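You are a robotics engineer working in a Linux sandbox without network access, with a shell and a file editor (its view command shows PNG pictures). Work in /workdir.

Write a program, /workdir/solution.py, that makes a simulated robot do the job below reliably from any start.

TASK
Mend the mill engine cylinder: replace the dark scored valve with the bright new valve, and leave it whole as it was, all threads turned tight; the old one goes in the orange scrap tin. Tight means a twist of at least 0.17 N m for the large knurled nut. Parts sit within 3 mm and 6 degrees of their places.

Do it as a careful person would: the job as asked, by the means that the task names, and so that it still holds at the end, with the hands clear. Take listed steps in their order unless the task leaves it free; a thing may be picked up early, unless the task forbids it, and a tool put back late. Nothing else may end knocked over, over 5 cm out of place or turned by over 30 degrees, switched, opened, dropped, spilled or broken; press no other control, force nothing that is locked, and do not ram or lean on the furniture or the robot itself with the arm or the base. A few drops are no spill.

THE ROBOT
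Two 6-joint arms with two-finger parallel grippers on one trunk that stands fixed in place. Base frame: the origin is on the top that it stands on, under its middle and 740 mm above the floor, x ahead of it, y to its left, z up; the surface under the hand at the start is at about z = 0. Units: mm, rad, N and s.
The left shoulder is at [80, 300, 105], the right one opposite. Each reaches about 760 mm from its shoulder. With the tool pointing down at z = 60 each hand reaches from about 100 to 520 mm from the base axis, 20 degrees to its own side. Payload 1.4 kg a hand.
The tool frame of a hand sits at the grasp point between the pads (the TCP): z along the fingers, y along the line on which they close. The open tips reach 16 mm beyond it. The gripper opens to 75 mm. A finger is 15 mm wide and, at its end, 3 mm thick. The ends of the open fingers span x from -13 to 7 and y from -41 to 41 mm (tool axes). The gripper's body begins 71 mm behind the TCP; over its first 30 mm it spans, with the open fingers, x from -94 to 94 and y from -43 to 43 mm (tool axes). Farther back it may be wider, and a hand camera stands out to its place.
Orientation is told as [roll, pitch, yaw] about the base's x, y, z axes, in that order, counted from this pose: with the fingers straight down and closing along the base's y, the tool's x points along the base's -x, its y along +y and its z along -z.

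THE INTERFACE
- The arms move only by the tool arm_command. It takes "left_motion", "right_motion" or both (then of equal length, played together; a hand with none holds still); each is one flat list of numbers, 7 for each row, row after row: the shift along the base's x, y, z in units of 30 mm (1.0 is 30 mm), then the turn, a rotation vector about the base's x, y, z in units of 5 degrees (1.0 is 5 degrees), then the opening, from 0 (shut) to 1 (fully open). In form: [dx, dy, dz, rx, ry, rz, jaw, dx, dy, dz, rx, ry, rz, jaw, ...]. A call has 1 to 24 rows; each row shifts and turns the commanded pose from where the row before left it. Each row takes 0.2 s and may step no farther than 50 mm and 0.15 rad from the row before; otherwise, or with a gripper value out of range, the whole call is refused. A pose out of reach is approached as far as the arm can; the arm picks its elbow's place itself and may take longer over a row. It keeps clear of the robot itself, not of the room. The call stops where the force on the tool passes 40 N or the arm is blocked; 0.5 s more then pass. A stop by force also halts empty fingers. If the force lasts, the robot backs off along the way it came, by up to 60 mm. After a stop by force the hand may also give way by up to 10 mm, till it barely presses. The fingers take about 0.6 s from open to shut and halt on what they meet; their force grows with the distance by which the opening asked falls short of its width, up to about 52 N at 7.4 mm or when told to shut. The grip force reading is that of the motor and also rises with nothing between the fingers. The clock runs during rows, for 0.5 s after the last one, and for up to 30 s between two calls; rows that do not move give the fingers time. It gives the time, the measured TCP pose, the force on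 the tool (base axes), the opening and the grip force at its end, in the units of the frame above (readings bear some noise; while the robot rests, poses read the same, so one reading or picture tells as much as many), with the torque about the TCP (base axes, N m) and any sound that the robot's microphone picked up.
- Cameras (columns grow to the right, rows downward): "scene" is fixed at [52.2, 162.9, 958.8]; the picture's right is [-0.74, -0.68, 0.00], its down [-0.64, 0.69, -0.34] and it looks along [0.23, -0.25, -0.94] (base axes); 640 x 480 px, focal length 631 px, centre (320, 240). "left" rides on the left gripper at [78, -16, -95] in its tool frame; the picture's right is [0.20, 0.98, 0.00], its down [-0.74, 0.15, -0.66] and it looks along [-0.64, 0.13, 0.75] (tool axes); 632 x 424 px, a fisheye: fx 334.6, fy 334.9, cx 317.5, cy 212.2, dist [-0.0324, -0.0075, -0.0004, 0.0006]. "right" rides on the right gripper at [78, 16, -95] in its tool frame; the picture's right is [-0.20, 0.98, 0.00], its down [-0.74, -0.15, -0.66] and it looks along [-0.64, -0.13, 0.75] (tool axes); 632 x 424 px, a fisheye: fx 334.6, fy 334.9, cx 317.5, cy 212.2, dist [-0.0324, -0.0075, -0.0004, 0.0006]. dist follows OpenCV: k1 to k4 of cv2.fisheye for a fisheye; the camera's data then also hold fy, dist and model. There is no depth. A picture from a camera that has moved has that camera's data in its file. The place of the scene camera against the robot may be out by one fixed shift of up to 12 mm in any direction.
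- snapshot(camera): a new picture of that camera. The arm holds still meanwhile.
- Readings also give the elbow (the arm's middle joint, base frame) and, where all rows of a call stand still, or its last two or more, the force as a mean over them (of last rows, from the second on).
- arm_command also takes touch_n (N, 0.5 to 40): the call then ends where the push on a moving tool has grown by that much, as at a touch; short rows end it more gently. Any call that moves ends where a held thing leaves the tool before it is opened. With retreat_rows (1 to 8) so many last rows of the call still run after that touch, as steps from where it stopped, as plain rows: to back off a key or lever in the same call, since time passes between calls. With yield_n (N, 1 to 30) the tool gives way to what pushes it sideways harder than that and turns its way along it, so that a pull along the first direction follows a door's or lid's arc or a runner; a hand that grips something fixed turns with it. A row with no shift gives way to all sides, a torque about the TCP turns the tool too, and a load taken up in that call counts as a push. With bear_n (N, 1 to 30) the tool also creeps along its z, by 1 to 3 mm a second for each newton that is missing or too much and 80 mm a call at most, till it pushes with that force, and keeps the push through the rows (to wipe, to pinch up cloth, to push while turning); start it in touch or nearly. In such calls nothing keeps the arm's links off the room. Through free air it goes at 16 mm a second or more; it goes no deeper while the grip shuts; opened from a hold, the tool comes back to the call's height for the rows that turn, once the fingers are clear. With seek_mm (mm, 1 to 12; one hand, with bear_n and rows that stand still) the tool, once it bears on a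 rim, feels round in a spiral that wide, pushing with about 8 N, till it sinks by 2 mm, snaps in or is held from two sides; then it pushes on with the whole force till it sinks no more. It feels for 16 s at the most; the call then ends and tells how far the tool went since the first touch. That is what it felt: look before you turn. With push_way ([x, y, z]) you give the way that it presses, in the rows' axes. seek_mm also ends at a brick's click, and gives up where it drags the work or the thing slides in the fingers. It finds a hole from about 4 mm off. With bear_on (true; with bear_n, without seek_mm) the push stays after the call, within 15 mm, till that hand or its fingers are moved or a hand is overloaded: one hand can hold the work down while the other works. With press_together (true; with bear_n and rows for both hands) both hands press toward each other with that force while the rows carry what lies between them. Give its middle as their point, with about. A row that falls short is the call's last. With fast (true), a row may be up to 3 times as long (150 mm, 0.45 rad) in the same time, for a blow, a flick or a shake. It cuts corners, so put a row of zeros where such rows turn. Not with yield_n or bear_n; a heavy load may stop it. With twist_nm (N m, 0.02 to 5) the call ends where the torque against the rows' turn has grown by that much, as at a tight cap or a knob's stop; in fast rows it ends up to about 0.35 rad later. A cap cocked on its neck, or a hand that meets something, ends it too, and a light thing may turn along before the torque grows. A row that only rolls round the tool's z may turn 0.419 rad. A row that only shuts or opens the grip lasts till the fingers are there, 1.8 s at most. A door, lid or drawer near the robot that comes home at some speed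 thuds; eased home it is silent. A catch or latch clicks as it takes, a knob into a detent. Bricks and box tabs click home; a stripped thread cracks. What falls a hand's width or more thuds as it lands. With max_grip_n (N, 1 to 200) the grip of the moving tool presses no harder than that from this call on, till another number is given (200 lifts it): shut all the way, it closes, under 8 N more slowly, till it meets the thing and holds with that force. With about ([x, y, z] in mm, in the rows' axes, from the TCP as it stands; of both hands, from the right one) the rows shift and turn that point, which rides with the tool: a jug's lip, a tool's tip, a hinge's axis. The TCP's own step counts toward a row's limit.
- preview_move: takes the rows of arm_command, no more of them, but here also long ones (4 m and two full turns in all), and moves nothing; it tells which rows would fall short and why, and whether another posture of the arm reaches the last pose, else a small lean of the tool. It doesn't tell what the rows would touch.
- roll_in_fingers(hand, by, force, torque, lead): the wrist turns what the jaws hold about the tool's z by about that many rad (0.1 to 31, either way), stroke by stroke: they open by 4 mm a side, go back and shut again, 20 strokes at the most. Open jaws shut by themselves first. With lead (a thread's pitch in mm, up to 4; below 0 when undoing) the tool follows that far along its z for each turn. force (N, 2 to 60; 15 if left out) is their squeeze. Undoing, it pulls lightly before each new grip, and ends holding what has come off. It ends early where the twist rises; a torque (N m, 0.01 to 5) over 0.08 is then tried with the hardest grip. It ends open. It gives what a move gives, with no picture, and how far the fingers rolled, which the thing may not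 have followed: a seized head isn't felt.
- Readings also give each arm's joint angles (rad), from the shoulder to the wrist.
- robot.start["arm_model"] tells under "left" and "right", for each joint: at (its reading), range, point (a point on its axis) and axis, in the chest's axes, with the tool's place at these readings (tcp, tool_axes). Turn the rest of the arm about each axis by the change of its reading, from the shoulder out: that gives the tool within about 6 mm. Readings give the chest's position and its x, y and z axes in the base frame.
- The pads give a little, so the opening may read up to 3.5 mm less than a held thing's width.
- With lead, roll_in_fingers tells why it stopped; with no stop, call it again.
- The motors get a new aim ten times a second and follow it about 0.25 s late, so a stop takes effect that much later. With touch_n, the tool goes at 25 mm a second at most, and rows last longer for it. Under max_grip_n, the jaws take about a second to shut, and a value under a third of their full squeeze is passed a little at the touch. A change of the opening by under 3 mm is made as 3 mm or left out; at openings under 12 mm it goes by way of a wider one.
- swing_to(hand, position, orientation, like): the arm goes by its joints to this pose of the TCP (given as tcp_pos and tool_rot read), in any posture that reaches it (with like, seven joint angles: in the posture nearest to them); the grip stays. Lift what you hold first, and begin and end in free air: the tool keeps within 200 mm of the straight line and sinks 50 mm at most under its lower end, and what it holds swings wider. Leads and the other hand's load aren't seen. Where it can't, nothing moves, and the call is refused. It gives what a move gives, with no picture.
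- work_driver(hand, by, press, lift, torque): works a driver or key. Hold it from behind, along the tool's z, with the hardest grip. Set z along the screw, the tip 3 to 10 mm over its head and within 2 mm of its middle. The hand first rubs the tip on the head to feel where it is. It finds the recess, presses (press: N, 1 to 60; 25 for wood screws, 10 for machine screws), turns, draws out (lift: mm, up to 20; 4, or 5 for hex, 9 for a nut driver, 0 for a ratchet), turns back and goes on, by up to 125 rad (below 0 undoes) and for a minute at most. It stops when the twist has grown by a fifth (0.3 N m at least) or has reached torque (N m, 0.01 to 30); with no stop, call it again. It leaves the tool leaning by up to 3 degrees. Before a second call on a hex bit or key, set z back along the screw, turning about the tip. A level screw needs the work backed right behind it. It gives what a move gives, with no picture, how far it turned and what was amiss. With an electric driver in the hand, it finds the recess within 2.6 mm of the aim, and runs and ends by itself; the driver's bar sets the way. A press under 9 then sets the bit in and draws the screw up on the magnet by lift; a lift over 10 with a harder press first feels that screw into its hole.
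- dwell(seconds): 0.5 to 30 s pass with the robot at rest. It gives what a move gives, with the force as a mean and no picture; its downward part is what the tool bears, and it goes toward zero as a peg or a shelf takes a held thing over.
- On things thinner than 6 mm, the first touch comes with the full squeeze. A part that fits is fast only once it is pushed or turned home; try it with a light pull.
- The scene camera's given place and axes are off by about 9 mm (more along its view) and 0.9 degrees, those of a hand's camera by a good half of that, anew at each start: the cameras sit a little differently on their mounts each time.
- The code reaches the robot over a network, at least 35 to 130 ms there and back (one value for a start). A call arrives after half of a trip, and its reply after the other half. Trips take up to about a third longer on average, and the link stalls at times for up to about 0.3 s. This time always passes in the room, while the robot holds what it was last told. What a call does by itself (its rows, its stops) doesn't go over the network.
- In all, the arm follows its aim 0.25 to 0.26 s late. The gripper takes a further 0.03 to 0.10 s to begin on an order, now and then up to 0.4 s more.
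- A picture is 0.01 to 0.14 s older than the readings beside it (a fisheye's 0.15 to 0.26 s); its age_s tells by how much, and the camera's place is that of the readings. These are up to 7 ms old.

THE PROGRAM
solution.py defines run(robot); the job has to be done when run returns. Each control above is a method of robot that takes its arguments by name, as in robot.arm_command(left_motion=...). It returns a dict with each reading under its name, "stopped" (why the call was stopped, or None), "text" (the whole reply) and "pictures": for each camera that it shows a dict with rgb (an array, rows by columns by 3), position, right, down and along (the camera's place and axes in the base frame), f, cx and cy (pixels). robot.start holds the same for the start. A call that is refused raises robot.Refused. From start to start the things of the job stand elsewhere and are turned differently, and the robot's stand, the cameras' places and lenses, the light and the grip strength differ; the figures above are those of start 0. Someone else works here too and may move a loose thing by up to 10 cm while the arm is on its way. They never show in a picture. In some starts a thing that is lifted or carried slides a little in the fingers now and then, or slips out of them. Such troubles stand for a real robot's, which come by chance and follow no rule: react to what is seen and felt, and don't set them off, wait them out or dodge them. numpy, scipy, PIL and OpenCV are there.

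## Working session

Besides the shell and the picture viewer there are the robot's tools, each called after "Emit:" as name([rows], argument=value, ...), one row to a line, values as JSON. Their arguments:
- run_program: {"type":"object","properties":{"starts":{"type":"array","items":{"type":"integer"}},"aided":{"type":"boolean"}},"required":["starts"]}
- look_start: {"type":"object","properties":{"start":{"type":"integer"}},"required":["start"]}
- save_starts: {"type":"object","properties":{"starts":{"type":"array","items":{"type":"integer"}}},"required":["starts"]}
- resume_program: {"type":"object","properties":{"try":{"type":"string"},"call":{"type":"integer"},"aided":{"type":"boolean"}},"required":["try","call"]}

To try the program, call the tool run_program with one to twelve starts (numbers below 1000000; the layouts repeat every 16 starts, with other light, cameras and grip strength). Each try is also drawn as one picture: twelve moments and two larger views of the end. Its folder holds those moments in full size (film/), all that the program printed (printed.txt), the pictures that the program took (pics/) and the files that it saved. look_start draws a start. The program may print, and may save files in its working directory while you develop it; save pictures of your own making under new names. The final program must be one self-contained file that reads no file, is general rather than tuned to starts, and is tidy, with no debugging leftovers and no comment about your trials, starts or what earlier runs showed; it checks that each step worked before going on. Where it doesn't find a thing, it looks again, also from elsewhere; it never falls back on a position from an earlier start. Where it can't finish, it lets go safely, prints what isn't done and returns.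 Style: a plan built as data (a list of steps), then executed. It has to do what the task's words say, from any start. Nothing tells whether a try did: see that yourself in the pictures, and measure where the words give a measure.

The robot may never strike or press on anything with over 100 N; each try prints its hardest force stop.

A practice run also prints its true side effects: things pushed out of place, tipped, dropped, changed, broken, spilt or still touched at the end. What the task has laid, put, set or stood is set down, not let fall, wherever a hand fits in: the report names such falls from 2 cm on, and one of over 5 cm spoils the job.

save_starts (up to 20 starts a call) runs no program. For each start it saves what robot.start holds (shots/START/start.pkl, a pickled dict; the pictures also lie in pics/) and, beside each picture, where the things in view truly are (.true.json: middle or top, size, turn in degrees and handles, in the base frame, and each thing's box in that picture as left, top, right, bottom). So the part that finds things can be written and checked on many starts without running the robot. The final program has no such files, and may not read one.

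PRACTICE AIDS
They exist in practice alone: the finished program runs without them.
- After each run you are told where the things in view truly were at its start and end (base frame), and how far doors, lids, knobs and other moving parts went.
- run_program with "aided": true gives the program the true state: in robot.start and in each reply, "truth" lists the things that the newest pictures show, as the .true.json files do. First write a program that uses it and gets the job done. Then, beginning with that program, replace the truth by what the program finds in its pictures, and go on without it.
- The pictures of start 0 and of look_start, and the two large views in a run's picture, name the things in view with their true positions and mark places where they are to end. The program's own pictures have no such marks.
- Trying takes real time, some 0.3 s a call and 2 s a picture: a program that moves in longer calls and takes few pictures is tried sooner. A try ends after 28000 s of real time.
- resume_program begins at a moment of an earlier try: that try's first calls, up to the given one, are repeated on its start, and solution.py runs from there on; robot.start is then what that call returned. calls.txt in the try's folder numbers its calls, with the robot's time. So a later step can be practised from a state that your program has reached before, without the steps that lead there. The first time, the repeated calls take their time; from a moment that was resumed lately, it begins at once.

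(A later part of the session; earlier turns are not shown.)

```bash
cd /workdir/dev; wc -l src/*; cat mk.sh; cat src/10_geom.py src/20_shape.py src/30_view.py
```

```text
   76 src/10_geom.py
  116 src/20_shape.py
  153 src/30_view.py
   27 src/40_calib.py
  203 src/50_arm.py
  128 src/60_things.py
   44 src/65_pose.py
  134 src/70_bench.py
  140 src/75_find.py
  193 src/80_moves.py
  351 src/85_handling.py
  362 src/90_job.py
 1927 total
#!/bin/bash
cd /workdir/dev; cat src/*.py dbg.py "$@" > ../solution.py
import collections
import functools
import itertools

import cv2
import numpy as np
from scipy.spatial import ConvexHull
from scipy.spatial.transform import Rotation

# ---------------------------------------------------------------- geometry

DOWN = np.diag([-1.0, 1.0, -1.0])
UP = np.array([0.0, 0.0, 1.0])
DEG = np.pi / 180


def turn(vector):
    return cv2.Rodrigues(np.asarray(vector, float))[0]


def turn_vector(matrix):
    return Rotation.from_matrix(matrix[:3, :3]).as_rotvec()


def pose(position=(0, 0, 0), axes=None):
    out = np.eye(4)
    out[:3, 3] = position
    if axes is not None:
        out[:3, :3] = axes
    return out


def flat(x, y, z, yaw=0.0):
    return pose((x, y, z), turn((0, 0, yaw)))


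def inverse(frame):
    return pose(-frame[:3, :3].T @ frame[:3, 3], frame[:3, :3].T)


def place(frame, points):
    return np.asarray(points, float) @ frame[:3, :3].T + frame[:3, 3]


def shifted(frame, by):
    return pose(frame[:3, 3] + by, frame[:3, :3])


def nudged(frame, step):
    """The frame shifted by step[:3] and turned about its own origin by step[3:], in outer axes."""
    return pose(frame[:3, 3] + step[:3], turn(step[3:]) @ frame[:3, :3])


def step_between(start, end):
    return np.r_[end[:3, 3] - start[:3, 3], turn_vector(end[:3, :3] @ start[:3, :3].T)]


def yaw_of(frame):
    return np.arctan2(frame[1, 0], frame[0, 0])


def slant_of(frame):
    """By how many degrees a frame's z misses straight down."""
    return np.arctan2(length(frame[:2, 2]), -frame[2, 2]) / DEG


def wrapped(angle, period=2 * np.pi):
    return (angle + period / 2) % period - period / 2


def unit(vector):
    return vector / (np.linalg.norm(vector, axis=-1, keepdims=True) + 1e-12)


def length(vector):
    return float(np.linalg.norm(vector))


# ---------------------------------------------------------------- shapes


class Shape:
    """Edges that a camera can see, and convex solids that hide what is behind them."""

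    def __init__(self, spacing=3.0):
        self.spacing = spacing
        self.points, self.tangents = np.zeros((0, 3)), np.zeros((0, 3))
        self.solids, self.rounds = [], []

    def _add(self, points, tangents):
        self.points = np.vstack([self.points, points])
        self.tangents = np.vstack([self.tangents, np.broadcast_to(tangents, points.shape)])
        return self

    def line(self, a, b):
        a, b = np.array(a, float), np.array(b, float)
        count = max(1, round(length(b - a) / self.spacing))
        return self._add(a + np.outer((np.arange(count) + 0.5) / count, b - a), unit(b - a))

    def outline(self, corners):
        for a, b in zip(corners, np.roll(corners, -1, axis=0)):
            self.line(a, b)
        return self

    def oblong(self, half_x, half_y, z):
        return self.outline([(half_x * i, half_y * j, z) for i, j in ((1, 1), (-1, 1), (-1, -1), (1, -1))])

    @staticmethod
    def _ring(axis, count):
        u, v = np.eye(3)[(axis + 1) % 3], np.eye(3)[(axis + 2) % 3]
        angle = (np.arange(count) + 0.5) * 2 * np.pi / count
        return np.outer(np.cos(angle), u) + np.outer(np.sin(angle), v)

    def circle(self, centre, radius, axis=2):
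        ring = self._ring(axis, max(12, round(2 * np.pi * radius / self.spacing)))
        return self._add(centre + radius * ring, np.cross(np.eye(3)[axis], ring))

    def solid(self, corners):
        planes = ConvexHull(corners).equations
        self.solids.append(np.unique(planes.round(5), axis=0))
        return self

    def box(self, low, high, foot=True):
        corners = np.array(list(itertools.product(*zip(low, high))), float)
        for a, b in itertools.combinations(corners, 2):
            if np.count_nonzero(a != b) == 1 and (foot or max(a[2], b[2]) > low[2]):
                self.line(a, b)
        return self.solid(corners)

    def rod(self, start, radius, extent, axis=2, ends=(0, 1)):
        start, along = np.array(start, float), np.eye(3)[axis] * extent
        for end in ends:
            self.circle(start + end * along, radius, axis)
        self.rounds.append((start, along, radius))
        ring = start + radius * self._ring(axis, 16)
        return self.solid(np.vstack([ring, ring + along]))

    def join(self, other, frame=np.eye(4)):
        axes = frame[:3, :3]
        self._add(place(frame, other.points), other.tangents @ axes.T)
        for planes in other.solids:
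            normals = planes[:, :3] @ axes.T
            self.solids.append(np.c_[normals, planes[:, 3] - normals @ frame[:3, 3]])
        self.rounds += [(place(frame, start), axes @ along, radius) for start, along, radius in other.rounds]
        return self

    def hides(self, eye, points, skin=-0.3):
        """Which points lie behind one of the solids, these grown by skin."""
        hidden = np.zeros(len(points), bool)
        for planes in self.solids:
            at_eye = planes[:, :3] @ eye + planes[:, 3] - skin
            rate = (points - eye) @ planes[:, :3].T
            rate[np.abs(rate) < 1e-9] = 1e-9
            crossing = -at_eye / rate
            enter = np.where(rate < 0, crossing, 0).max(axis=1)
            leave = np.where(rate > 0, crossing, 1).min(axis=1)
            hidden |= np.maximum(enter, 0) < np.minimum(leave, 1)
        return hidden

    def edges(self, eye):
        """The edge points seen from eye, with their directions."""
        points, tangents = [self.points], [self.tangents]
        for start, along, radius in self.rounds:
            axis = unit(along)
            to_eye = eye - start - axis * (axis @ (eye - start))
            if length(to_eye) > 1.2 * radius:
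                near, count = radius / length(to_eye), max(1, round(length(along) / self.spacing))
                for side in (-1, 1):
                    rim = near * unit(to_eye) + side * np.sqrt(1 - near ** 2) * np.cross(axis, unit(to_eye))
                    points.append(start + radius * rim + np.outer((np.arange(count) + 0.5) / count, along))
                    tangents.append(np.tile(axis, (count, 1)))
        points, tangents = np.vstack(points), np.vstack(tangents)
        seen = ~self.hides(eye, points) & (np.abs((unit(points - eye) * tangents).sum(axis=1)) < 0.97)
        return points[seen], tangents[seen]


FINGER_TIP = 15.5
FINGER = np.array([[6.1, 3.07, 14.26], [5.8, 0.5, 15.5], [-6.6, -0.46, 14.5], [6.15, 7.49, -11.0],
                   [6.05, 24.0, -50.5], [-75.15, 3.98, -61.0]])
FINGER_EDGES = ((0, 3, 8, 0.1, 0.9), (3, 4, 14, 0.07, 0.9), (5, 2, 18, 0.3, 0.95), (2, 1, 3, 0.2, 0.7),
                (1, 0, 1, 0.5, 0.5))


def gripper_shape(gap):
    shape = Shape()
    tip = [(6.2, 0, 16), (6.2, 3, 16), (-6.6, 0, 16), (-6.6, 3, 16)]
    knee = [(6.2, 0.8, -11), (6.2, 7.5, -11), (-30, 0.8, -11), (-30, 7.5, -11)]
    root = [(6.2, 2.5, -62), (6.2, 24, -50), (6.2, 24, -62), (-76, 3, -62), (-76, 24, -62)]
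    for side in (-1, 1):
        for corners in (tip + knee, knee + root):
            shape.solid((np.array(corners) + (0, gap / 2, 0)) * (1, side, 1))
    return shape.solid(list(itertools.product((-94, 7), (-62, 62), (-100, -61))))


# ---------------------------------------------------------------- pictures


class View:
    """One picture and the place of the camera that took it."""

    def __init__(self, picture):
        self.rgb = np.asarray(picture["rgb"], np.uint8)
        self.height, self.width = self.rgb.shape[:2]
        self.focal = np.array([picture["f"], picture.get("fy", picture["f"])])
        self.centre = np.array([picture["cx"], picture["cy"]]) - 0.5
        self.dist = np.array(picture["dist"]) if picture.get("model") == "fisheye" else None
        axes = Rotation.from_matrix(np.column_stack([picture[k] for k in ("right", "down", "along")]))
        self.frame = pose(picture["position"], axes.as_matrix())
        self.light = cv2.GaussianBlur(self.rgb.astype(np.float32) + 25, (0, 0), 0.7)
        self.tone = np.log(self.light)
        self.grey = self.tone.mean(axis=2)
        self.red, self.yellow = self.tone[..., 0] - self.tone[..., 1], self.tone[..., 1] - self.tone[..., 2]
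        self.ink = 1.8 * self.tone - 0.8 * self.grey[..., None]
        self.covers = []

    def _bent(self, angle):
        return angle * np.polyval(np.r_[self.dist[::-1], 1], angle ** 2)

    def pixels(self, points):
        """Where points, given in the camera's own frame, lie in the picture."""
        if self.dist is None:
            return points[..., :2] / np.maximum(points[..., 2:], 1) * self.focal + self.centre
        radius = np.linalg.norm(points[..., :2], axis=-1, keepdims=True) + 1e-9
        angle = np.minimum(np.arctan2(radius, points[..., 2:]), 1.5)
        return points[..., :2] * self._bent(angle) / radius * self.focal + self.centre

    def project(self, points):
        return self.pixels(place(inverse(self.frame), points))

    def rays(self, pixels):
        plane = (np.asarray(pixels, float) - self.centre) / self.focal
        depth = np.ones_like(plane[..., :1])
        if self.dist is not None:
            radius = np.linalg.norm(plane, axis=-1, keepdims=True) + 1e-9
            angle = radius.copy()
            for _ in range(6):
                angle += radius - self._bent(angle)
            plane, depth = plane * np.sin(angle) / radius, np.cos(angle)
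        return unit(np.concatenate([plane, depth], axis=-1)) @ self.frame[:3, :3].T

    def on_level(self, pixels, z):
        """Where the rays through these pixels meet the height z."""
        rays = self.rays(pixels)
        return self.frame[:3, 3] + rays * ((z - self.frame[2, 3]) / np.minimum(rays[..., 2:], -0.02))

    def inside(self, pixels, border=4):
        inside = np.all((pixels >= border) & (pixels <= np.array([self.width, self.height]) - 1 - border), axis=-1)
        if self.dist is not None:
            inside &= np.linalg.norm(pixels - self.centre, axis=-1) < 328 - border
        return inside

    def clear(self, points, covers=()):
        """Which points, given in the camera's frame, are in the picture with nothing in front."""
        clear = self.inside(self.pixels(points))
        for shape, frame, skin in [*self.covers, *covers]:
            back = inverse(frame)
            clear &= ~shape.hides(back[:3, 3], place(back, points), skin)
        return clear

    def edges(self, shape, frame, covers=()):
        """The visible edge points of a shape at frame (in the camera's frame), in the shape's own."""
        points, tangents = shape.edges(inverse(frame)[:3, 3])
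        clear = self.clear(place(frame, points), covers)
        return points[clear], tangents[clear]

    def across(self, frame, points, tangents):
        """The pixels of edge points, and the directions across their edges."""
        pixels = self.pixels(place(frame, points))
        along = unit(self.pixels(place(frame, points + 0.05 * tangents)) - pixels)
        return pixels, along[:, ::-1] * (1, -1)

    @staticmethod
    def sample(image, pixels):
        pixels = pixels.astype(np.float32)
        return cv2.remap(image, pixels[..., 0], pixels[..., 1], cv2.INTER_LINEAR, borderMode=cv2.BORDER_REPLICATE)

    def steps(self, pixels, normals, reach, brighter=False):
        """Offsets and strengths of the strongest colour steps on a short line through each pixel."""
        offsets = np.arange(-reach - 1.5, reach + 1.6, 0.5)
        line = pixels[:, None] + normals[:, None] * offsets[:, None]
        beside = normals[:, None, ::-1] * (1.2, -1.2)
        colour = sum(self.sample(self.light, line + k * beside) for k in (-1, 0, 1)) / 3
        change, level = colour[:, 4:] - colour[:, :-4], (colour[:, 4:] + colour[:, :-4]).mean(axis=2) / 2
        change = 1.8 * change - 0.8 * change.mean(axis=2, keepdims=True)
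        rise = change.mean(axis=2) if brighter else np.sqrt((change ** 2).mean(axis=2))
        before, here, after = rise[:, :-2], rise[:, 1:-1], rise[:, 2:]
        peaks = np.where((here >= before) & (here > after), here / level[:, 1:-1], 0)
        where = offsets[3:-3] + 0.25 * np.clip((before - after) / (before - 2 * here + after - 1e-9), -1, 1)
        best = np.argsort(-peaks, axis=1)[:, :2 + int(reach) // 4]
        return np.take_along_axis(where, best, 1), np.take_along_axis(peaks, best, 1)


Fit = collections.namedtuple("Fit", "values information agree count")


def best_change(slopes, offsets, trust, at, reach, tries):
    """The change of the parameters that lays most edge points on a colour step, sought from several starts."""
    size = len(at)
    changes = np.random.default_rng(0).normal(size=(tries, size))
    travel = np.sqrt(((changes @ slopes.T) ** 2).mean(axis=1))
    changes *= (np.minimum(1.5, 0.6 * reach / (travel + 1e-9)) * np.sqrt(np.linspace(0, 1, tries)))[:, None]
    for width in np.geomspace(max(reach / 3, 1.0), 0.7, 8 if tries > 1 else 4):
        misses = offsets - (changes @ slopes.T)[..., None]
        weights = trust / (1 + (misses / width) ** 2) ** 2
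        nearest = weights.argmax(axis=2)[..., None]
        miss = np.take_along_axis(misses, nearest, 2)[..., 0]
        weight = np.take_along_axis(weights, nearest, 2)[..., 0] / width ** 2
        information = (slopes.T * weight[:, None]) @ slopes
        pull = (weight * miss) @ slopes - (at + changes)
        changes += np.linalg.solve(information + np.eye(size), pull[..., None])[..., 0]
    support = (trust * np.exp(-((offsets - (changes @ slopes.T)[..., None]) / 1.2) ** 2)).max(axis=2).sum(axis=1)
    best = np.argmax(support - 0.5 * ((at + changes) ** 2).sum(axis=1))
    return changes[best], information[best], support[best] / len(slopes)


def fit_edges(sights, frames_of, spread, reach=None, start=None, brighter=False):
    """Changes some values till the edges of a shape lie on colour steps.

    Each sight is a view and a function that gives the shape's visible edges. frames_of(values) gives the shape's
    frame as each of these cameras has it, and spread is how uncertain the values are beforehand.
    """
    spread = np.asarray(spread, float)
    values = np.zeros(len(spread)) if start is None else np.array(start, float)
    while True:
        probes = [frames_of(values + 1e-3 * step) for step in np.diag(spread)]
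        lines, slopes = [], []
        for k, ((view, edges), frame) in enumerate(zip(sights, frames_of(values))):
            points, tangents = edges(frame)
            if len(points) >= 4:
                pixels, normals = view.across(frame, points, tangents)
                moved = view.pixels(np.array([place(probe[k], points) for probe in probes]))
                slopes.append(((moved - pixels) * normals).sum(axis=2).T / 1e-3)
                lines.append((view, pixels, normals))
        if not lines:
            return Fit(values, np.zeros((len(spread),) * 2), 0.0, 0)
        slopes = np.vstack(slopes)
        reach = reach or int(np.clip(2.5 * np.sqrt((slopes ** 2).sum(axis=1).mean()), 5, 36))
        offsets, strengths = np.concatenate([view.steps(*line, reach, brighter) for view, *line in lines], axis=1)
        trust = np.clip((strengths - 0.03) / 0.17, 0, 1)
        change, information, agree = best_change(slopes, offsets, trust, values / spread, reach,
                                                 1 if reach < 4 else 4 * reach)
        values = values + change * spread
        if reach <= 2:
            return Fit(values, information / np.outer(spread, spread), float(agree), len(trust))
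        reach = max(2, round(reach / 2.3))
```

```bash
cd /workdir/dev; cat src/50_arm.py src/60_things.py src/65_pose.py
```

```text
# ---------------------------------------------------------------- arms


class Trouble(Exception):
    """A step did not work out."""


def hand_pose(position, yaw, pitch=0.0):
    """The fingers down at position and turned by yaw; pitch lifts the camera's side."""
    return pose(position, turn((0, 0, yaw)) @ turn((0, pitch, 0)) @ DOWN)


class Arm:
    """One arm. Its poses are in the cylinder's frame: the motors' readings, corrected by what pictures have shown."""

    JOINTS = [0, 1, 3, 4, 5, 6]
    FRICTION = np.array([4.5, 10, 8.5, 7, 5.5, 7.5]) * 1e-3
    STRAIGHTEST_ELBOW = 0.62

    def __init__(self, robot, side):
        self.robot, self.side = robot, side
        model, chest = robot.start["arm_model"][side], np.array(robot.start["chest position"]).round()
        self.home = np.array(model["at"])[self.JOINTS]
        self.limits = np.array(model["range"])[self.JOINTS]
        self.pivots = np.array(model["point"])[self.JOINTS] + chest
        self.axes = unit(np.array(model["axis"])[self.JOINTS])
        self.home_pose = pose(model["tcp"] + chest, Rotation.from_matrix(np.transpose(model["tool_axes"])).as_matrix())
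        self.root, self.offsets, self.sag, self.jaw = np.eye(4), np.zeros(6), np.zeros(6), 1.0
        self.held, self.grip, self.calibrated, self.oriented, self.barred = None, None, False, False, []
        self.take(robot.start, lost_aim=True)
        self.mount = inverse(self.forward(self.joints)) @ View(robot.start["pictures"][side]).frame

    def forward(self, joints, with_jacobian=False):
        """The tool's pose in the robot's own frame."""
        frame, pivots, axes = np.eye(4), [], []
        for pivot, axis, angle in zip(self.pivots, self.axes, joints - self.home):
            pivots.append(place(frame, pivot))
            axes.append(frame[:3, :3] @ axis)
            link = turn(axis * angle)
            frame = frame @ pose(pivot - link @ pivot, link)
        frame = frame @ self.home_pose
        if not with_jacobian:
            return frame
        return frame, np.vstack([np.cross(axes, frame[:3, 3] - np.array(pivots)).T, np.transpose(axes)])

    def backward(self, goal, seed=None):
        """The joint angles for a pose in the robot's own frame, or None."""
        if seed is None:
            seed = self.home.copy()
            bearing = np.arctan2(*(goal[:2, 3] - self.pivots[0, :2])[::-1])
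            seed[0] = bearing * np.sign(self.axes[0, 2])
            seed[5] = wrapped(np.arctan2(-goal[0, 1], goal[1, 1]) - bearing) * np.sign(self.axes[5, 2])
        joints, scale = np.array(seed, float), np.array([1, 1, 1, 200, 200, 200])
        for _ in range(20):
            frame, jacobian = self.forward(joints, True)
            miss, jacobian = step_between(frame, goal) * scale, jacobian * scale[:, None]
            if length(miss) < 0.005:
                return joints
            change = np.linalg.solve(jacobian.T @ jacobian + 4 * np.eye(6), jacobian.T @ miss)
            joints += change * min(1, 0.4 / np.abs(change).max())
        return None

    def tool_at(self, joints):
        return self.root @ self.forward(joints + self.offsets)

    @property
    def tool(self):
        return self.tool_at(self.joints)

    @property
    def base(self):
        return place(self.root, self.pivots[0] * (1, 1, 0))

    def bearing(self, position):
        return np.arctan2(position[1] - self.base[1], position[0] - self.base[0])

    def solve(self, goal, seed=None):
        """The joint readings at a pose, and how near the nearest of them comes to its end (below 0: past it)."""
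        joints = self.backward(inverse(self.root) @ goal, seed)
        if joints is None:
            return None, -1.0
        joints = joints - self.offsets
        return joints, min(*(joints - self.limits[:, 0]), *(self.limits[:, 1] - joints),
                           joints[2] - self.STRAIGHTEST_ELBOW)

    def reaches(self, goal, slack=0.03):
        return goal is not None and self.solve(goal)[1] > slack

    def leaning(self, goal, slack=0.04):
        """The pose itself or, where that is too high or too far, with the fingers leaning outward; else None."""
        bearing, lean = self.bearing(goal[:3, 3]), 0.0
        while lean < 42 * DEG:
            leant = nudged(goal, np.array([0, 0, 0, np.sin(bearing), -np.cos(bearing), 0]) * lean)
            lack = slack - self.solve(leant)[1]
            if lack < 0:
                return leant
            lean += np.clip(0.7 * lack, 0.005, 0.15)
        return None

    def joints_for(self, goal, seed=None):
        joints, slack = (None, -1.0) if goal is None else self.solve(goal, seed)
        if slack < -0.08:
            raise Trouble(f"the {self.side} hand cannot reach its goal")
        return joints

    def heading(self, tool):
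        """The yaw of a hand's pose, counted within half a turn of the arm's bearing."""
        bearing = self.bearing(tool[:3, 3])
        return bearing + wrapped(yaw_of(tool[:3, :3] @ DOWN) - bearing)

    def lifted(self, goal, height):
        return self.leaning(shifted(goal, UP * height), 0.015)

    def take(self, reply, lost_aim=False):
        """Takes in the readings of a reply."""
        def reading(name):
            return np.array(reply[f"{self.side}_{name}"], float)
        read = pose(reading("tcp_pos"), Rotation.from_euler("xyz", reading("tool_rot")).as_matrix() @ DOWN)
        rounded = reading("joint angles")[self.JOINTS]
        joints = self.backward(read, rounded)
        self.joints = rounded if joints is None else joints
        self.gap, self.grip_force = float(reading("finger_gap")), float(reading("gripper_force"))
        self.force, self.torque = reading("ft_force"), reading("torque")
        if lost_aim:
            self.aim = self.joints.copy()

    def play(self, path, **options):
        """Sends the aim along a list of joint angles. Tells whether the call ran to its end."""
        largest = np.array([45, 0.14]) * (3 if options.get("fast") else 1)
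        aims, rows = [self.aim], []
        for joints in path:
            start, joints = aims[-1], np.clip(joints, self.limits[:, 0] + 0.004, self.limits[:, 1] - 0.004)
            size = np.linalg.norm(step_between(self.forward(start), self.forward(joints)).reshape(2, 3), axis=1)
            count = int((size / largest).max()) + 1
            for k in range(1, count + 1):
                aims.append(start + (joints - start) * k / count)
                step = step_between(self.forward(aims[-2]), self.forward(aims[-1]))
                rows.append([*(step[:3] / 30), *(step[3:] / (5 * DEG)), self.jaw])
        for first in range(0, len(rows), 24):
            motion = np.ravel(rows[first:first + 24]).tolist()
            reply = self.robot.arm_command(**{f"{self.side}_motion": motion}, **options)
            self.aim = aims[min(first + 24, len(rows))]
            cut_short = bool(reply["stopped"]) or "out of reach" in reply["text"]
            self.take(reply, lost_aim=cut_short)
            if self.held and self.gap < self.held.extent(self.grip[1, :3]) * 2 - 6:
                part, self.held = self.held, None
                part.frame, part.sure = self.tool @ self.grip, False
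                raise Trouble(f"the {part.name} slipped out of the fingers")
            if cut_short:
                return False
        return True

    def follow(self, path, **options):
        """Moves along a list of joint angles, leading each joint by its friction and the sag that it has shown."""
        aims, start, lead = [], self.joints, self.aim - self.joints - self.sag
        for before, joints in itertools.pairwise([start, *path]):
            change = joints - before
            lead = np.where(np.abs(change) > 1.5e-3, self.FRICTION * np.sign(change), lead)
            lead = np.clip(lead, -self.FRICTION, self.FRICTION)
            aims.append(joints + lead + self.sag)
        if not self.play(aims, **options):
            return False
        moved = np.abs(self.joints - start) > 0.025
        self.sag = np.clip(self.sag + 0.2 * moved * np.clip(path[-1] - self.joints, -0.015, 0.015), -0.02, 0.02)
        return True

    def slide(self, goal, pace=12.0):
        """A straight move, at pace mm a row."""
        self.joints_for(goal, self.joints)
        start, path = self.tool, [self.joints]
        step = step_between(start, goal)
        count = int(max(1, np.ceil(length(step[:3]) / pace), np.ceil(length(step[3:]) / 0.1)))
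        for k in range(1, count + 1):
            path.append(self.joints_for(nudged(start, step * k / count), path[-1]))
        if not self.follow(path[1:]):
            raise Trouble(f"the {self.side} hand was stopped on its way")

    def settle(self, goal, within, tries=10):
        """Works the joints up to a pose close by, against their friction and the load. Each try allows a bit more."""
        wanted = self.joints_for(goal, self.joints)
        for allowed in within * (1 + 0.2 * np.arange(tries)):
            miss = step_between(self.tool, goal)
            if length(miss[:3]) < allowed and length(miss[3:]) < allowed * DEG:
                break
            error = wanted - self.joints
            way = np.sign(error)
            aim = way * np.maximum(way * (self.aim + 0.8 * error), way * (wanted + self.sag) + 0.6 * self.FRICTION)
            change = np.where(np.abs(error) > 1e-3, np.clip(aim - self.aim, -0.03, 0.03), 0)
            self.play([np.clip(self.aim + change, self.joints - 0.05, self.joints + 0.05)])

    def set_jaw(self, gap, relax=False, **options):
        """Opens or shuts the fingers; with relax, the arm stops pushing on what it touches."""
        self.jaw = float(np.clip(gap / 75, 0, 1))
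        self.play([self.joints + self.sag if relax else self.aim], **options)

    def snap(self):
        """A picture of the hand's camera, taken at rest."""
        view = View(self.robot.snapshot(camera=self.side)["pictures"][self.side])
        view.frame = self.tool @ self.mount
        view.covers = [(gripper_shape(self.gap), inverse(self.mount), 1.5)]
        return view


# ---------------------------------------------------------------- the things of the job
# Places are told in the cylinder's frame: its origin is on the table under the valve, x points to the piston rod.

BOARD_TOP, PORT_FACE, STUD_TOP, STUD_X = 12.0, 82.0, 123.0, 29.0
BOARD = ((-270, -70, 0), (270, 180, BOARD_TOP))
TIN_INSIDE = (48, 33)
BASE_PLATE = ((-77.8, -51.8, BOARD_TOP), (77.8, 51.8, 26.3))
SEAT_RIM = ((-15, -14, PORT_FACE), (15, 14, 86.6))


def is_mat(view):
    return (view.red < -0.07) & (view.yellow > 0.01)


def is_wood(view):
    return (np.abs(view.red - 0.15) < 0.09) & (np.abs(view.yellow - 0.25) < 0.11)


def is_blue(view):
    return view.red + view.yellow < -0.33


def is_brass(view):
    return (view.yellow > 0.37) & (view.red < 0.22 + 0.25 * view.yellow)


def is_bronze(view):
    return (view.yellow > 0.12) & (np.abs(view.red - 0.25) < 0.15) & (view.grey < 4.75)


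def is_steel(view):
    return np.hypot(view.red - 0.01, view.yellow - 0.01) < 0.1


def is_orange(view):
    return (view.red > 0.42) & (view.yellow > 0.22)


def cylinder_shape():
    shape = Shape().box(*BASE_PLATE).join(Shape(6).box(*BOARD)).oblong(39, 25, PORT_FACE)
    shape.solid(list(itertools.product((-39, 39), (-25, 25), (26, PORT_FACE))))
    shape.solid(list(itertools.product(*zip(*SEAT_RIM))))
    shape.rod((46.8, 0, 55.6), 8.7, 9.5, 0, ends=(1,)).rod((56.3, 0, 55.6), 3, 20, 0, ends=())
    for side in (-1, 1):
        shape.rod((46.8 * side, 0, 55.6), 25.7, -6.1 * side, 0)
        shape.rod((STUD_X * side, 0, PORT_FACE), 2.7, STUD_TOP - PORT_FACE, ends=())
    return shape


def slab_shape(half_height, chamfer=0.0, window=None):
    shape, corners = Shape(), []
    for side in (-1, 1):
        for inset, z in ((chamfer, half_height), (0, half_height - chamfer)):
            corners += itertools.product((inset - 39, 39 - inset), (inset - 25, 25 - inset), (z * side,))
        shape.oblong(39, 25, (half_height - chamfer) * side)
        for x in (-STUD_X, STUD_X):
            shape.join(Shape(2).circle(np.array((x, 0, half_height * side)), 3.6))
        if window:
            shape.oblong(*window, half_height * side)
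    return shape.solid(corners)


def nut_shape():
    shape = Shape(2).rod((0, 0, -4.8), 12.28, 11.3).rod((0, 0, -6.5), 8.6, 1.7, ends=(0,))
    return shape.circle(np.array((0, 0, 6.5)), 3.2).circle(np.array((0, 0, -6.5)), 3.2)


def valve_shape():
    shape, half = Shape(2), [(11.8, -8.3), (11.8, 3.2), (8, 3.2), (8, 8.3), (2.6, 8.3), (2.6, 3.2)]
    profile = half + [(-x, z) for x, z in half[::-1]]
    for y in (-10.7, 10.7):
        shape.outline([(x, y, z) for x, z in profile])
    for x, z in profile:
        shape.line((x, -10.7, z), (x, 10.7, z))
    for across, top in (((-11.8, 11.8), 3.2), ((2.6, 8), 8.3), ((-8, -2.6), 8.3)):
        shape.solid(list(itertools.product(across, (-10.7, 10.7), (-8.3, top))))
    return shape


def tin_shape():
    shape = Shape(4).solid(list(itertools.product((-55, 55), (-40, 40), (-11, 11))))
    for side in (-1, 1):
        shape.line((-44, 40 * side, 11), (44, 40 * side, 11)).line((55 * side, -29, 11), (55 * side, 29, 11))
        shape.line((-44, 40 * side, -11), (44, 40 * side, -11)).line((55 * side, -29, -11), (55 * side, 29, -11))
    return shape


class Part:
    """A loose thing. Its frame sits at its middle; seat is that frame when the part is in its place.

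    It looks the same after each of turns equal turns about its z. ups are the axes that may point up as it lies.
    grip_depth is how far beyond the TCP its middle is held, and mouth the height at which it meets its guide.
    """

    def __init__(self, name, shape, half, colour, ups, seat=None, grip_depth=12.5, mouth=None, turns=2):
        self.name, self.shape, self.half, self.colour = name, shape, np.array(half, float), colour
        self.ups, self.turns, self.grip_depth, self.mouth = np.array(ups, float), turns, grip_depth, mouth
        self.seat = self.frame = None if seat is None else pose(seat)
        self.fitted = self.sure = seat is not None
        self.radius = length(self.half[:2]) if turns == 2 else half[0]
        self.boxes, self.missed = [(-self.half, self.half)], []

    def copies(self, frame):
        return [frame @ flat(0, 0, 0, 2 * np.pi * k / self.turns) for k in range(self.turns)]

    def extent(self, direction):
        """How far the part reaches from its middle along a direction in its own frame."""
        if self.turns == 2:
            return float(np.abs(direction) @ self.half)
        return float(length(direction[:2]) * self.radius + abs(direction[2]) * self.half[2])


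def make_parts():
    x, y, z = np.eye(3)
    parts = [Part(f"{end} nut", nut_shape(), (12.3, 12.3, 6.5), is_brass, (z, -z, x), (stud, 0, 118.5), 12.0, 129.5, 12)
             for end, stud in (("rear", -STUD_X), ("front", STUD_X))]
    parts += [Part("plate", slab_shape(5, 0.5), (39, 25, 5), is_steel, (z,), (0, 0, 107), 14.5, 128.0),
              Part("chest", slab_shape(10, window=(17.8, 16.2)), (39, 25, 10), is_blue, (z, y), (0, 0, 92), 9.5, 133.0),
              Part("tin", tin_shape(), (55, 40, 11), is_orange, (z,))]
    parts += [Part(name, valve_shape(), (12, 11, 8.5), colour, (z, -z, x, y), (0, 0, 90.5), 14.5, 95.0)
              for name, colour in (("old valve", is_bronze), ("new valve", is_brass))]
    parts = {part.name: part for part in parts}
    parts["new valve"].frame, parts["new valve"].fitted, parts["new valve"].sure = None, False, False
    parts["tin"].boxes = [((-55, -40, -11), (55, 40, -7)), ((-55, -40, -11), (-49, 40, 11)), ((49, -40, -11), (55, 40, 11)),
                          ((-55, -40, -11), (55, -34, 11)), ((-55, 34, -11), (55, 40, 11))]
    return parts


# ---------------------------------------------------------------- how a loose part lies


def edge_maps(view, centre, size, blur):
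    """For eight directions, how much each pixel of a patch looks like an edge that runs that way."""
    patch = view.sample(view.ink, np.stack(np.meshgrid(*[np.arange(-size, size + 1)] * 2), axis=-1) + centre)
    right, down = cv2.Sobel(patch, -1, 1, 0) / 4, cv2.Sobel(patch, -1, 0, 1) / 4
    maps = []
    for angle in np.arange(8) * np.pi / 8:
        across, along = (np.sqrt(((right * np.cos(a) + down * np.sin(a)) ** 2).mean(axis=2))
                         for a in (angle, angle + np.pi / 2))
        strength = np.clip((across - 1.2 * along - 0.015) / 0.11, 0, 1).astype(np.float32)
        maps.append(cv2.GaussianBlur(cv2.dilate(strength, np.ones((3, 3))) if blur > 1 else strength, (0, 0), blur))
    return np.array(maps)


class Patch:
    """The part of a picture round a point, for trying out many poses of a shape."""

    def __init__(self, view, position, radius, slack, blur):
        self.view, self.back = view, inverse(view.frame)
        self.scale = view.focal[0] / length(place(self.back, position))
        self.centre, self.slack = view.project(position).round(), int(slack * self.scale)
        self.size = int(1.5 * radius * self.scale) + self.slack + 8
        self.maps = edge_maps(view, self.centre, self.size, blur)
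        self.windows = np.lib.stride_tricks.sliding_window_view(self.maps, (2 * self.slack + 1,) * 2, axis=(1, 2))

    def support(self, shape, frame):
        """How many millimetres of the shape's edges are borne out, less those that aren't, and at what shift."""
        seen = self.back @ frame
        points, tangents = self.view.edges(shape, seen)
        if len(points) < 4:
            return 0.0, np.zeros(3)
        pixels, normals = self.view.across(seen, points, tangents)
        weights = shape.spacing * np.linalg.norm(np.cross(unit(points - inverse(seen)[:3, 3]), tangents), axis=1)
        way = np.round(np.arctan2(normals[:, 1], normals[:, 0]) * 8 / np.pi).astype(int) % 8
        column, row = np.clip(np.round(pixels - self.centre) + self.size - self.slack, 0,
                              2 * (self.size - self.slack)).astype(int).T
        scores = np.tensordot(weights, self.windows[way, row, column], 1) - 0.3 * weights.sum()
        at = np.unravel_index(scores.argmax(), scores.shape)
        rays = self.view.rays([self.centre, self.centre + np.array(at[::-1]) - self.slack])
        return float(scores[at]), (rays[1] - rays[0]) * length(seen[:3, 3])
```

```bash
cd /workdir/dev; cat src/40_calib.py src/70_bench.py src/75_find.py
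```

```text
def calibrate_mount(shots, mount):
    """The camera's true frame in the tool's, from the fingers' outlines in shots of (view, gap)."""
    def outline(gap):
        points, tangents = [], []
        for side in (-1, 1):
            corners = (FINGER + (0, gap / 2, 0)) * (1, side, 1)
            for a, b, count, first, last in FINGER_EDGES:
                points.append(corners[a] + np.outer(np.linspace(first, last, count), corners[b] - corners[a]))
                tangents.append(np.tile(side * unit(corners[b] - corners[a]), (count, 1)))
        return np.vstack(points), np.vstack(tangents)

    shifts = np.array(list(itertools.product(np.arange(-15, 15.1, 1.5), repeat=3)))
    scores = np.zeros(len(shifts))
    for view, gap in shots:
        points, tangents = outline(gap)
        normals = view.across(inverse(mount), points, tangents)[1]
        pixels = view.pixels(place(inverse(mount), points - shifts[:, None]))
        grey = cv2.GaussianBlur(view.grey, (0, 0), 1.5)
        rise = view.sample(grey, pixels + 2.5 * normals) - view.sample(grey, pixels - 2.5 * normals)
        scores += np.clip(rise, -0.3, 0.3).mean(axis=1)
    sights = [(view, lambda _, edges=outline(gap): edges) for view, gap in shots]
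    fits = [fit_edges(sights, lambda values: [inverse(nudged(mount, values))] * len(shots), [4] * 3 + [0.3 * DEG] * 3,
                      8, np.r_[shift, 0, 0, 0], brighter=True) for shift in shifts[np.argsort(-scores)[:4]]]
    best = max(fits, key=lambda fit: fit.agree)
    return nudged(mount, best.values), best.agree


# ---------------------------------------------------------------- keeping track


def spot_cylinder(view):
    """The likeliest frame of the cylinder, by the colours of the board and the mat round it, and how well it fits."""
    cell = 6.0
    x, y = np.meshgrid(np.arange(-250, 900, cell), np.arange(-750, 750, cell), indexing="ij")

    def from_above(image, z):
        points = np.stack([x, y, np.full_like(x, z)], axis=-1)
        pixels = view.project(points)
        ahead = (points - view.frame[:3, 3]) @ view.frame[:3, 2] > 0
        return view.sample(image.astype(np.float32), pixels) * (view.inside(pixels) & ahead)

    wood, mat = from_above(is_wood(view), BOARD_TOP), from_above(is_mat(view), BOARD_TOP)
    blue = from_above(is_blue(view) - 0.5 * (is_wood(view) | is_mat(view)), 70)
    around = np.stack(np.meshgrid(*[np.arange(-60, 61) * cell] * 2, [0], indexing="ij"), axis=-1)[:, :, 0]
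    best = (-np.inf, None)
    for yaw in np.arange(0, 360, 3) * DEG:
        u, v = np.moveaxis(around @ turn((0, 0, yaw)), -1, 0)[:2]
        beyond = np.maximum(np.abs(u) - 270, np.abs(v - 55) - 125)
        base = (np.abs(u) < 78) & (np.abs(v) < 52)
        board, rim, body = (beyond < 0) & ~base, (beyond > 0) & (beyond < 40), (np.abs(u) < 45) & (np.abs(v) < 35)
        layers = ((wood, 1.0 * board - rim - 2.0 * base), (mat, 1.0 * rim - board - base), (blue, 8.0 * body))
        score = sum(cv2.filter2D(image, -1, weights.astype(np.float32), borderType=cv2.BORDER_CONSTANT)
                    for image, weights in layers) / board.sum()
        at = np.unravel_index(score.argmax(), score.shape)
        if score[at] > best[0]:
            best = (float(score[at]), flat(x[at], y[at], 0, yaw))
    return best[1], best[0]


class Bench:
    """The arms and the things, as far as the pictures have shown them.

    A Kalman filter holds the steady error of each joint's reading and where the cylinder stands.
    """

    STEADY_ERROR = np.array([25, 20, 20, 40, 30, 40]) * 1e-3
    PASSING_ERROR = np.array([3, 2.5, 2.5, 2.5, 2.5, 2.5]) * 1e-3

    def __init__(self, robot):
        self.robot, self.parts = robot, make_parts()
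        self.arms = [Arm(robot, "left"), Arm(robot, "right")]
        self.cylinder, self.clutter = cylinder_shape(), []
        self.state, self.doubt, self.main = np.zeros(15), None, None

    def assume_cylinder(self, frame):
        self.state = np.r_[np.zeros(12), frame[:2, 3], yaw_of(frame)]
        self.doubt = np.diag(np.r_[self.STEADY_ERROR, self.STEADY_ERROR, 18, 18, 2.5 * DEG] ** 2)
        for arm in self.arms:
            arm.oriented = False
        self.spread_state()

    def spread_state(self):
        for k, arm in enumerate(self.arms):
            arm.root = inverse(flat(self.state[12], self.state[13], 0, self.state[14]))
            arm.offsets = self.state[6 * k:6 * k + 6].copy()

    def landmarks(self):
        shape = Shape().join(self.cylinder)
        for part in self.parts.values():
            if part.fitted:
                shape.join(part.shape, part.frame)
        return shape

    def covers(self, view, part, skin):
        """What may stand in front of a part in a picture."""
        back = inverse(view.frame)
        return [(self.cylinder, back, skin)] + [(other.shape, back @ other.frame, skin) for other in self.parts.values()
                                                if other.frame is not None and other is not part and other.name != "tin"
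                                                and all(other is not arm.held for arm in self.arms)]

    def overview(self):
        """A picture of the fixed camera, with its place set right by the board and the cylinder."""
        view = View(self.robot.snapshot(camera="scene")["pictures"]["scene"])
        told = self.arms[0].root @ view.frame
        fit = fit_edges([(view, functools.partial(view.edges, self.landmarks()))],
                        lambda values: [inverse(nudged(told, values))], [10] * 3 + [0.8 * DEG] * 3)
        view.frame = nudged(told, fit.values) if fit.agree > 0.25 else told
        view.agree = fit.agree
        return view

    def look(self, arm, trust_grip=False):
        """Takes a picture, and learns from it how a held part sits and where the hand truly is."""
        view = arm.snap()
        if arm.held:
            if not trust_grip:
                self.see_held(arm, view)
            view.covers.append((arm.held.shape, inverse(arm.mount) @ arm.grip, 1.5))
        view.agree = self.see_landmarks(arm, view)
        return view

    def see_held(self, arm, view):
        """Finds how the held part sits. That it has slid far or turned is believed only if that fits clearly better."""
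        sights = [(view, functools.partial(view.edges, arm.held.shape))]
        fits = [fit_edges(sights, lambda values: [inverse(arm.mount) @ nudged(arm.grip, values)],
                          [shift, 0.3 * shift, shift, tilt * DEG / 4, tilt * DEG, tilt * DEG / 4])
                for shift, tilt in ((1, 0.2), (2.5, 3), (6, 10))]
        fit = fits[np.argmax([fit.agree - 0.06 * k for k, fit in enumerate(fits)])]
        if fit.agree > 0.35:
            arm.grip = nudged(arm.grip, fit.values)
        view.held_agree = fit.agree

    def see_landmarks(self, arm, view):
        """Corrects the hand's pose by the cylinder and the board. An arm's first picture gets a wide search."""
        own = slice(6 * self.arms.index(arm), 6 * self.arms.index(arm) + 6)
        sights, root = [(view, functools.partial(view.edges, self.landmarks()))], np.linalg.cholesky(self.doubt)

        def frames_of(values):
            state = self.state + root @ values[:15]
            tool = arm.forward(arm.joints + state[own] + values[15:])
            return [inverse(tool @ arm.mount) @ flat(state[12], state[13], 0, state[14])]

        tries, good, least = (6, 0.45, 0.35) if arm.oriented else (80, 0.57, 0.52)
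        chance, best = np.random.default_rng(0), None
        for k in range(tries):
            spread = np.r_[np.ones(15), self.PASSING_ERROR * (3 if k else 1)]
            start = spread * chance.normal(size=21) * (k > 1)
            fit = fit_edges(sights, frames_of, spread, start=best.values + 0.6 * start if k % 3 == 2 else start)
            if best is None or fit.agree > best.agree + 0.04:
                best, best_spread = fit, spread
            if best.agree > good:
                break
        if best.agree < least or best.count < 20:
            return 0.0
        doubt = np.linalg.inv(0.3 * best.information + np.diag(best_spread ** -2.0))[:15, :15]
        self.state, self.doubt = self.state + root @ best.values[:15], root @ doubt @ root.T
        self.spread_state()
        arm.offsets += best.values[15:]
        arm.oriented, view.frame = True, arm.tool @ arm.mount
        return best.agree


# ---------------------------------------------------------------- finding loose parts


def ground(bench, points, part):
    """The height of the surface on which a part would lie at these points."""
    top = max([PORT_FACE] + [slab.seat[2, 3] + slab.half[2] for slab in map(bench.parts.get, ("chest", "plate"))
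                             if slab.fitted and slab is not part])
    height, tin = np.zeros(np.shape(points)[:-1]), bench.parts["tin"]
    for low, high in (BOARD, BASE_PLATE, ((-39, -25), (39, 25, top))):
        height[np.all((points[..., :2] > low[:2]) & (points[..., :2] < high[:2]), axis=-1)] = high[2]
    if tin.sure and part is not tin:
        height[np.all(np.abs(place(inverse(tin.frame), points)[..., :2]) < TIN_INSIDE, axis=-1)] = tin.frame[2, 3] - 7
    return height


def spots(bench, view, part):
    """Places at which a picture shows a blob of the part's colour and size, as (score, position), best first."""
    cell = 2.5
    points = np.stack(np.meshgrid(np.arange(-390, 390, cell), np.arange(-400, 195, cell), [0], indexing="ij"), -1)[:, :, 0]
    points[..., 2] = ground(bench, points, part) + part.half[2]
    local = place(inverse(view.frame), points)
    likeness = np.where(is_mat(view) | is_wood(view), 0, 0.3) + 0.7 * part.colour(view)
    likeness = view.sample(likeness.astype(np.float32), view.pixels(local))
    some = likeness > 0
    likeness[some] *= view.clear(local[some], bench.covers(view, part, 2.5))
    inner, outer = (cv2.GaussianBlur(likeness, (0, 0), k * part.radius / cell) for k in (0.45, 1.2))
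    score = 2 * (inner - outer)
    peaks = (score > 0.12) & (score >= cv2.dilate(score, np.ones((int(3 * part.radius / cell),) * 2)))
    return sorted(zip(score[peaks], points[peaks]), key=lambda spot: -spot[0])


def resting_axes(part, leaning):
    """The ways in which a part may lie: flat on a face, or else leaning on something."""
    leans = [np.eye(3)] if not leaning else [turn(tilt * DEG * np.array([np.cos(way), np.sin(way), 0]))
                                             for tilt in (20, 36) for way in np.arange(8) * np.pi / 4]
    for up in part.ups:
        upright = turn(np.cross(up, UP) * np.pi / 2) if up[2] == 0 else np.diag([1, up[2], up[2]])
        for yaw in np.arange(0, 360 / part.turns if up[2] else 360, 15 if leaning else 7.5):
            yield from (lean @ turn((0, 0, yaw * DEG)) @ upright for lean in leans)


def nearest_to_rays(views, points, guess):
    """The point nearest to the rays from the cameras through these points, held weakly to a guess."""
    matrix, pull = 0.02 * np.eye(3), 0.02 * guess
    for view, point in zip(views, points):
        ray = unit(point - view.frame[:3, 3])
        across = np.eye(3) - np.outer(ray, ray)
        matrix, pull = matrix + across, pull + across @ point
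    return np.linalg.solve(matrix, pull)


def colour_share(view, part, frame):
    """How much of the part's picture at this frame has its colour, and how much shows the bare table."""
    grid = np.array(list(itertools.product(np.linspace(-0.65, 0.65, 7), repeat=3))) * part.half
    points = place(inverse(view.frame) @ frame, grid)
    pixels = view.pixels(points[view.clear(points)]).round().astype(int)
    if len(pixels) < 20:
        return 0.0, 1.0
    own = part.colour(view)[pixels[:, 1], pixels[:, 0]]
    return own.mean(), ((is_mat(view) | is_wood(view))[pixels[:, 1], pixels[:, 0]] & ~own).mean()


def fit_part(bench, views, part, frame, shift, tilt, slip=1.5):
    """Lays a part's edges on those in the views. The cameras of all but the last may be out of place by slip."""
    def frames_of(values):
        errors = [*values[6:].reshape(-1, 3), np.zeros(3)]
        return [inverse(shifted(view.frame, error)) @ nudged(frame, values[:6]) for view, error in zip(views, errors)]

    sights = [(view, functools.partial(view.edges, part.shape, covers=bench.covers(view, part, 0.5))) for view in views]
    yaw = 0.01 if part.turns > 2 and abs(frame[2, 2]) > 0.9 else 4
    fit = fit_edges(sights, frames_of, [shift, shift, 0.7 * shift, tilt * DEG, tilt * DEG, yaw * DEG]
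                    + [slip] * (3 * len(views) - 3))
    return nudged(frame, fit.values[:6]), fit


Finding = collections.namedtuple("Finding", "frame agree support")


def work_out_pose(bench, views, part, positions):
    """How a part lies that shows near these positions in these views, and how well that is borne out."""
    patches = [Patch(view, position, part.radius, 4 + 0.3 * part.radius, 1.5) for view, position in zip(views, positions)]
    results = []
    for leaning in (False, True) if part.seat is not None else (False,):
        guesses = []
        for axes in resting_axes(part, leaning):
            scores, shifts = zip(*[patch.support(part.shape, pose(position, axes))
                                   for patch, position in zip(patches, positions)])
            guesses.append((sum(scores), axes, np.add(positions, shifts)))
        tried = []
        for _, axes, points in sorted(guesses, key=lambda guess: -guess[0]):
            if len(tried) < 6 and all(length(turn_vector(copy[:3, :3].T @ other)) > 20 * DEG
                                      for other in tried for copy in part.copies(pose(axes=axes))):
                tried.append(axes)
                rest = np.r_[points[-1, :2], ground(bench, points[-1], part) + part.extent(axes[2])]
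                frame, fit = fit_part(bench, views, part, pose(nearest_to_rays(views, points, rest), axes), 2,
                                      8 if leaning else 0.7)
                results.append(Finding(frame, fit.agree, (fit.agree - 0.3) * fit.count * (0.9 if leaning else 1)))
    return max(results, key=lambda result: result.support)


def right_side_up(views, frame):
    """The frame of a nut that lies on a face, turned over if need be: its underside has a boss, its top is plain."""
    frame = frame @ pose(axes=DOWN) if frame[2, 2] < 0 else frame
    radius, angle = np.meshgrid(np.arange(5.5, 10.6, 0.5), np.arange(0, 360, 10) * DEG)
    spokes = place(frame, np.stack([radius * np.cos(angle), radius * np.sin(angle), np.full_like(angle, 6.5)], -1))
    for view in views:
        grey = view.sample(view.grey, view.project(spokes))
        ridges = np.abs(grey[:, 4:] + grey[:, :-4] - 2 * grey[:, 2:-2]).max(axis=1)
        if np.percentile(ridges * view.clear(place(inverse(view.frame), spokes[:, -1])), 80) > 0.11:
            return frame @ pose(axes=DOWN)
    return frame


def levelled(frame, within=7 * DEG):
    """The frame set flat on its nearest face, if it is nearly so."""
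    axis = np.abs(frame[2, :3]).argmax()
    lean = np.cross(frame[:3, axis] * np.sign(frame[2, axis]), UP)
    if length(lean) > np.sin(within):
        return frame.copy()
    return nudged(frame, np.r_[0, 0, 0, unit(lean) * np.arcsin(length(lean))])


def lies_flat(frame):
    return np.abs(frame[2, :3]).max() > 0.9999


def sits_in_place(part, frame):
    """Whether a part at this frame is on its seat or, if it is a nut, on its stud."""
    if part.seat is None:
        return False
    miss = step_between(part.seat, nearest_copy(part, frame, part.seat))
    if part.turns > 2:
        return length(miss[:2]) < 3.5 and abs(miss[2] - 3) < 6 and frame[2, 2] > 0.9
    return length(miss[:2]) < 2.5 and abs(miss[2]) < 2 and length(miss[3:]) < 4.5 * DEG


def nearest_copy(part, frame, like):
    return min(part.copies(frame), key=lambda copy: length(step_between(copy, like)[3:]))
```

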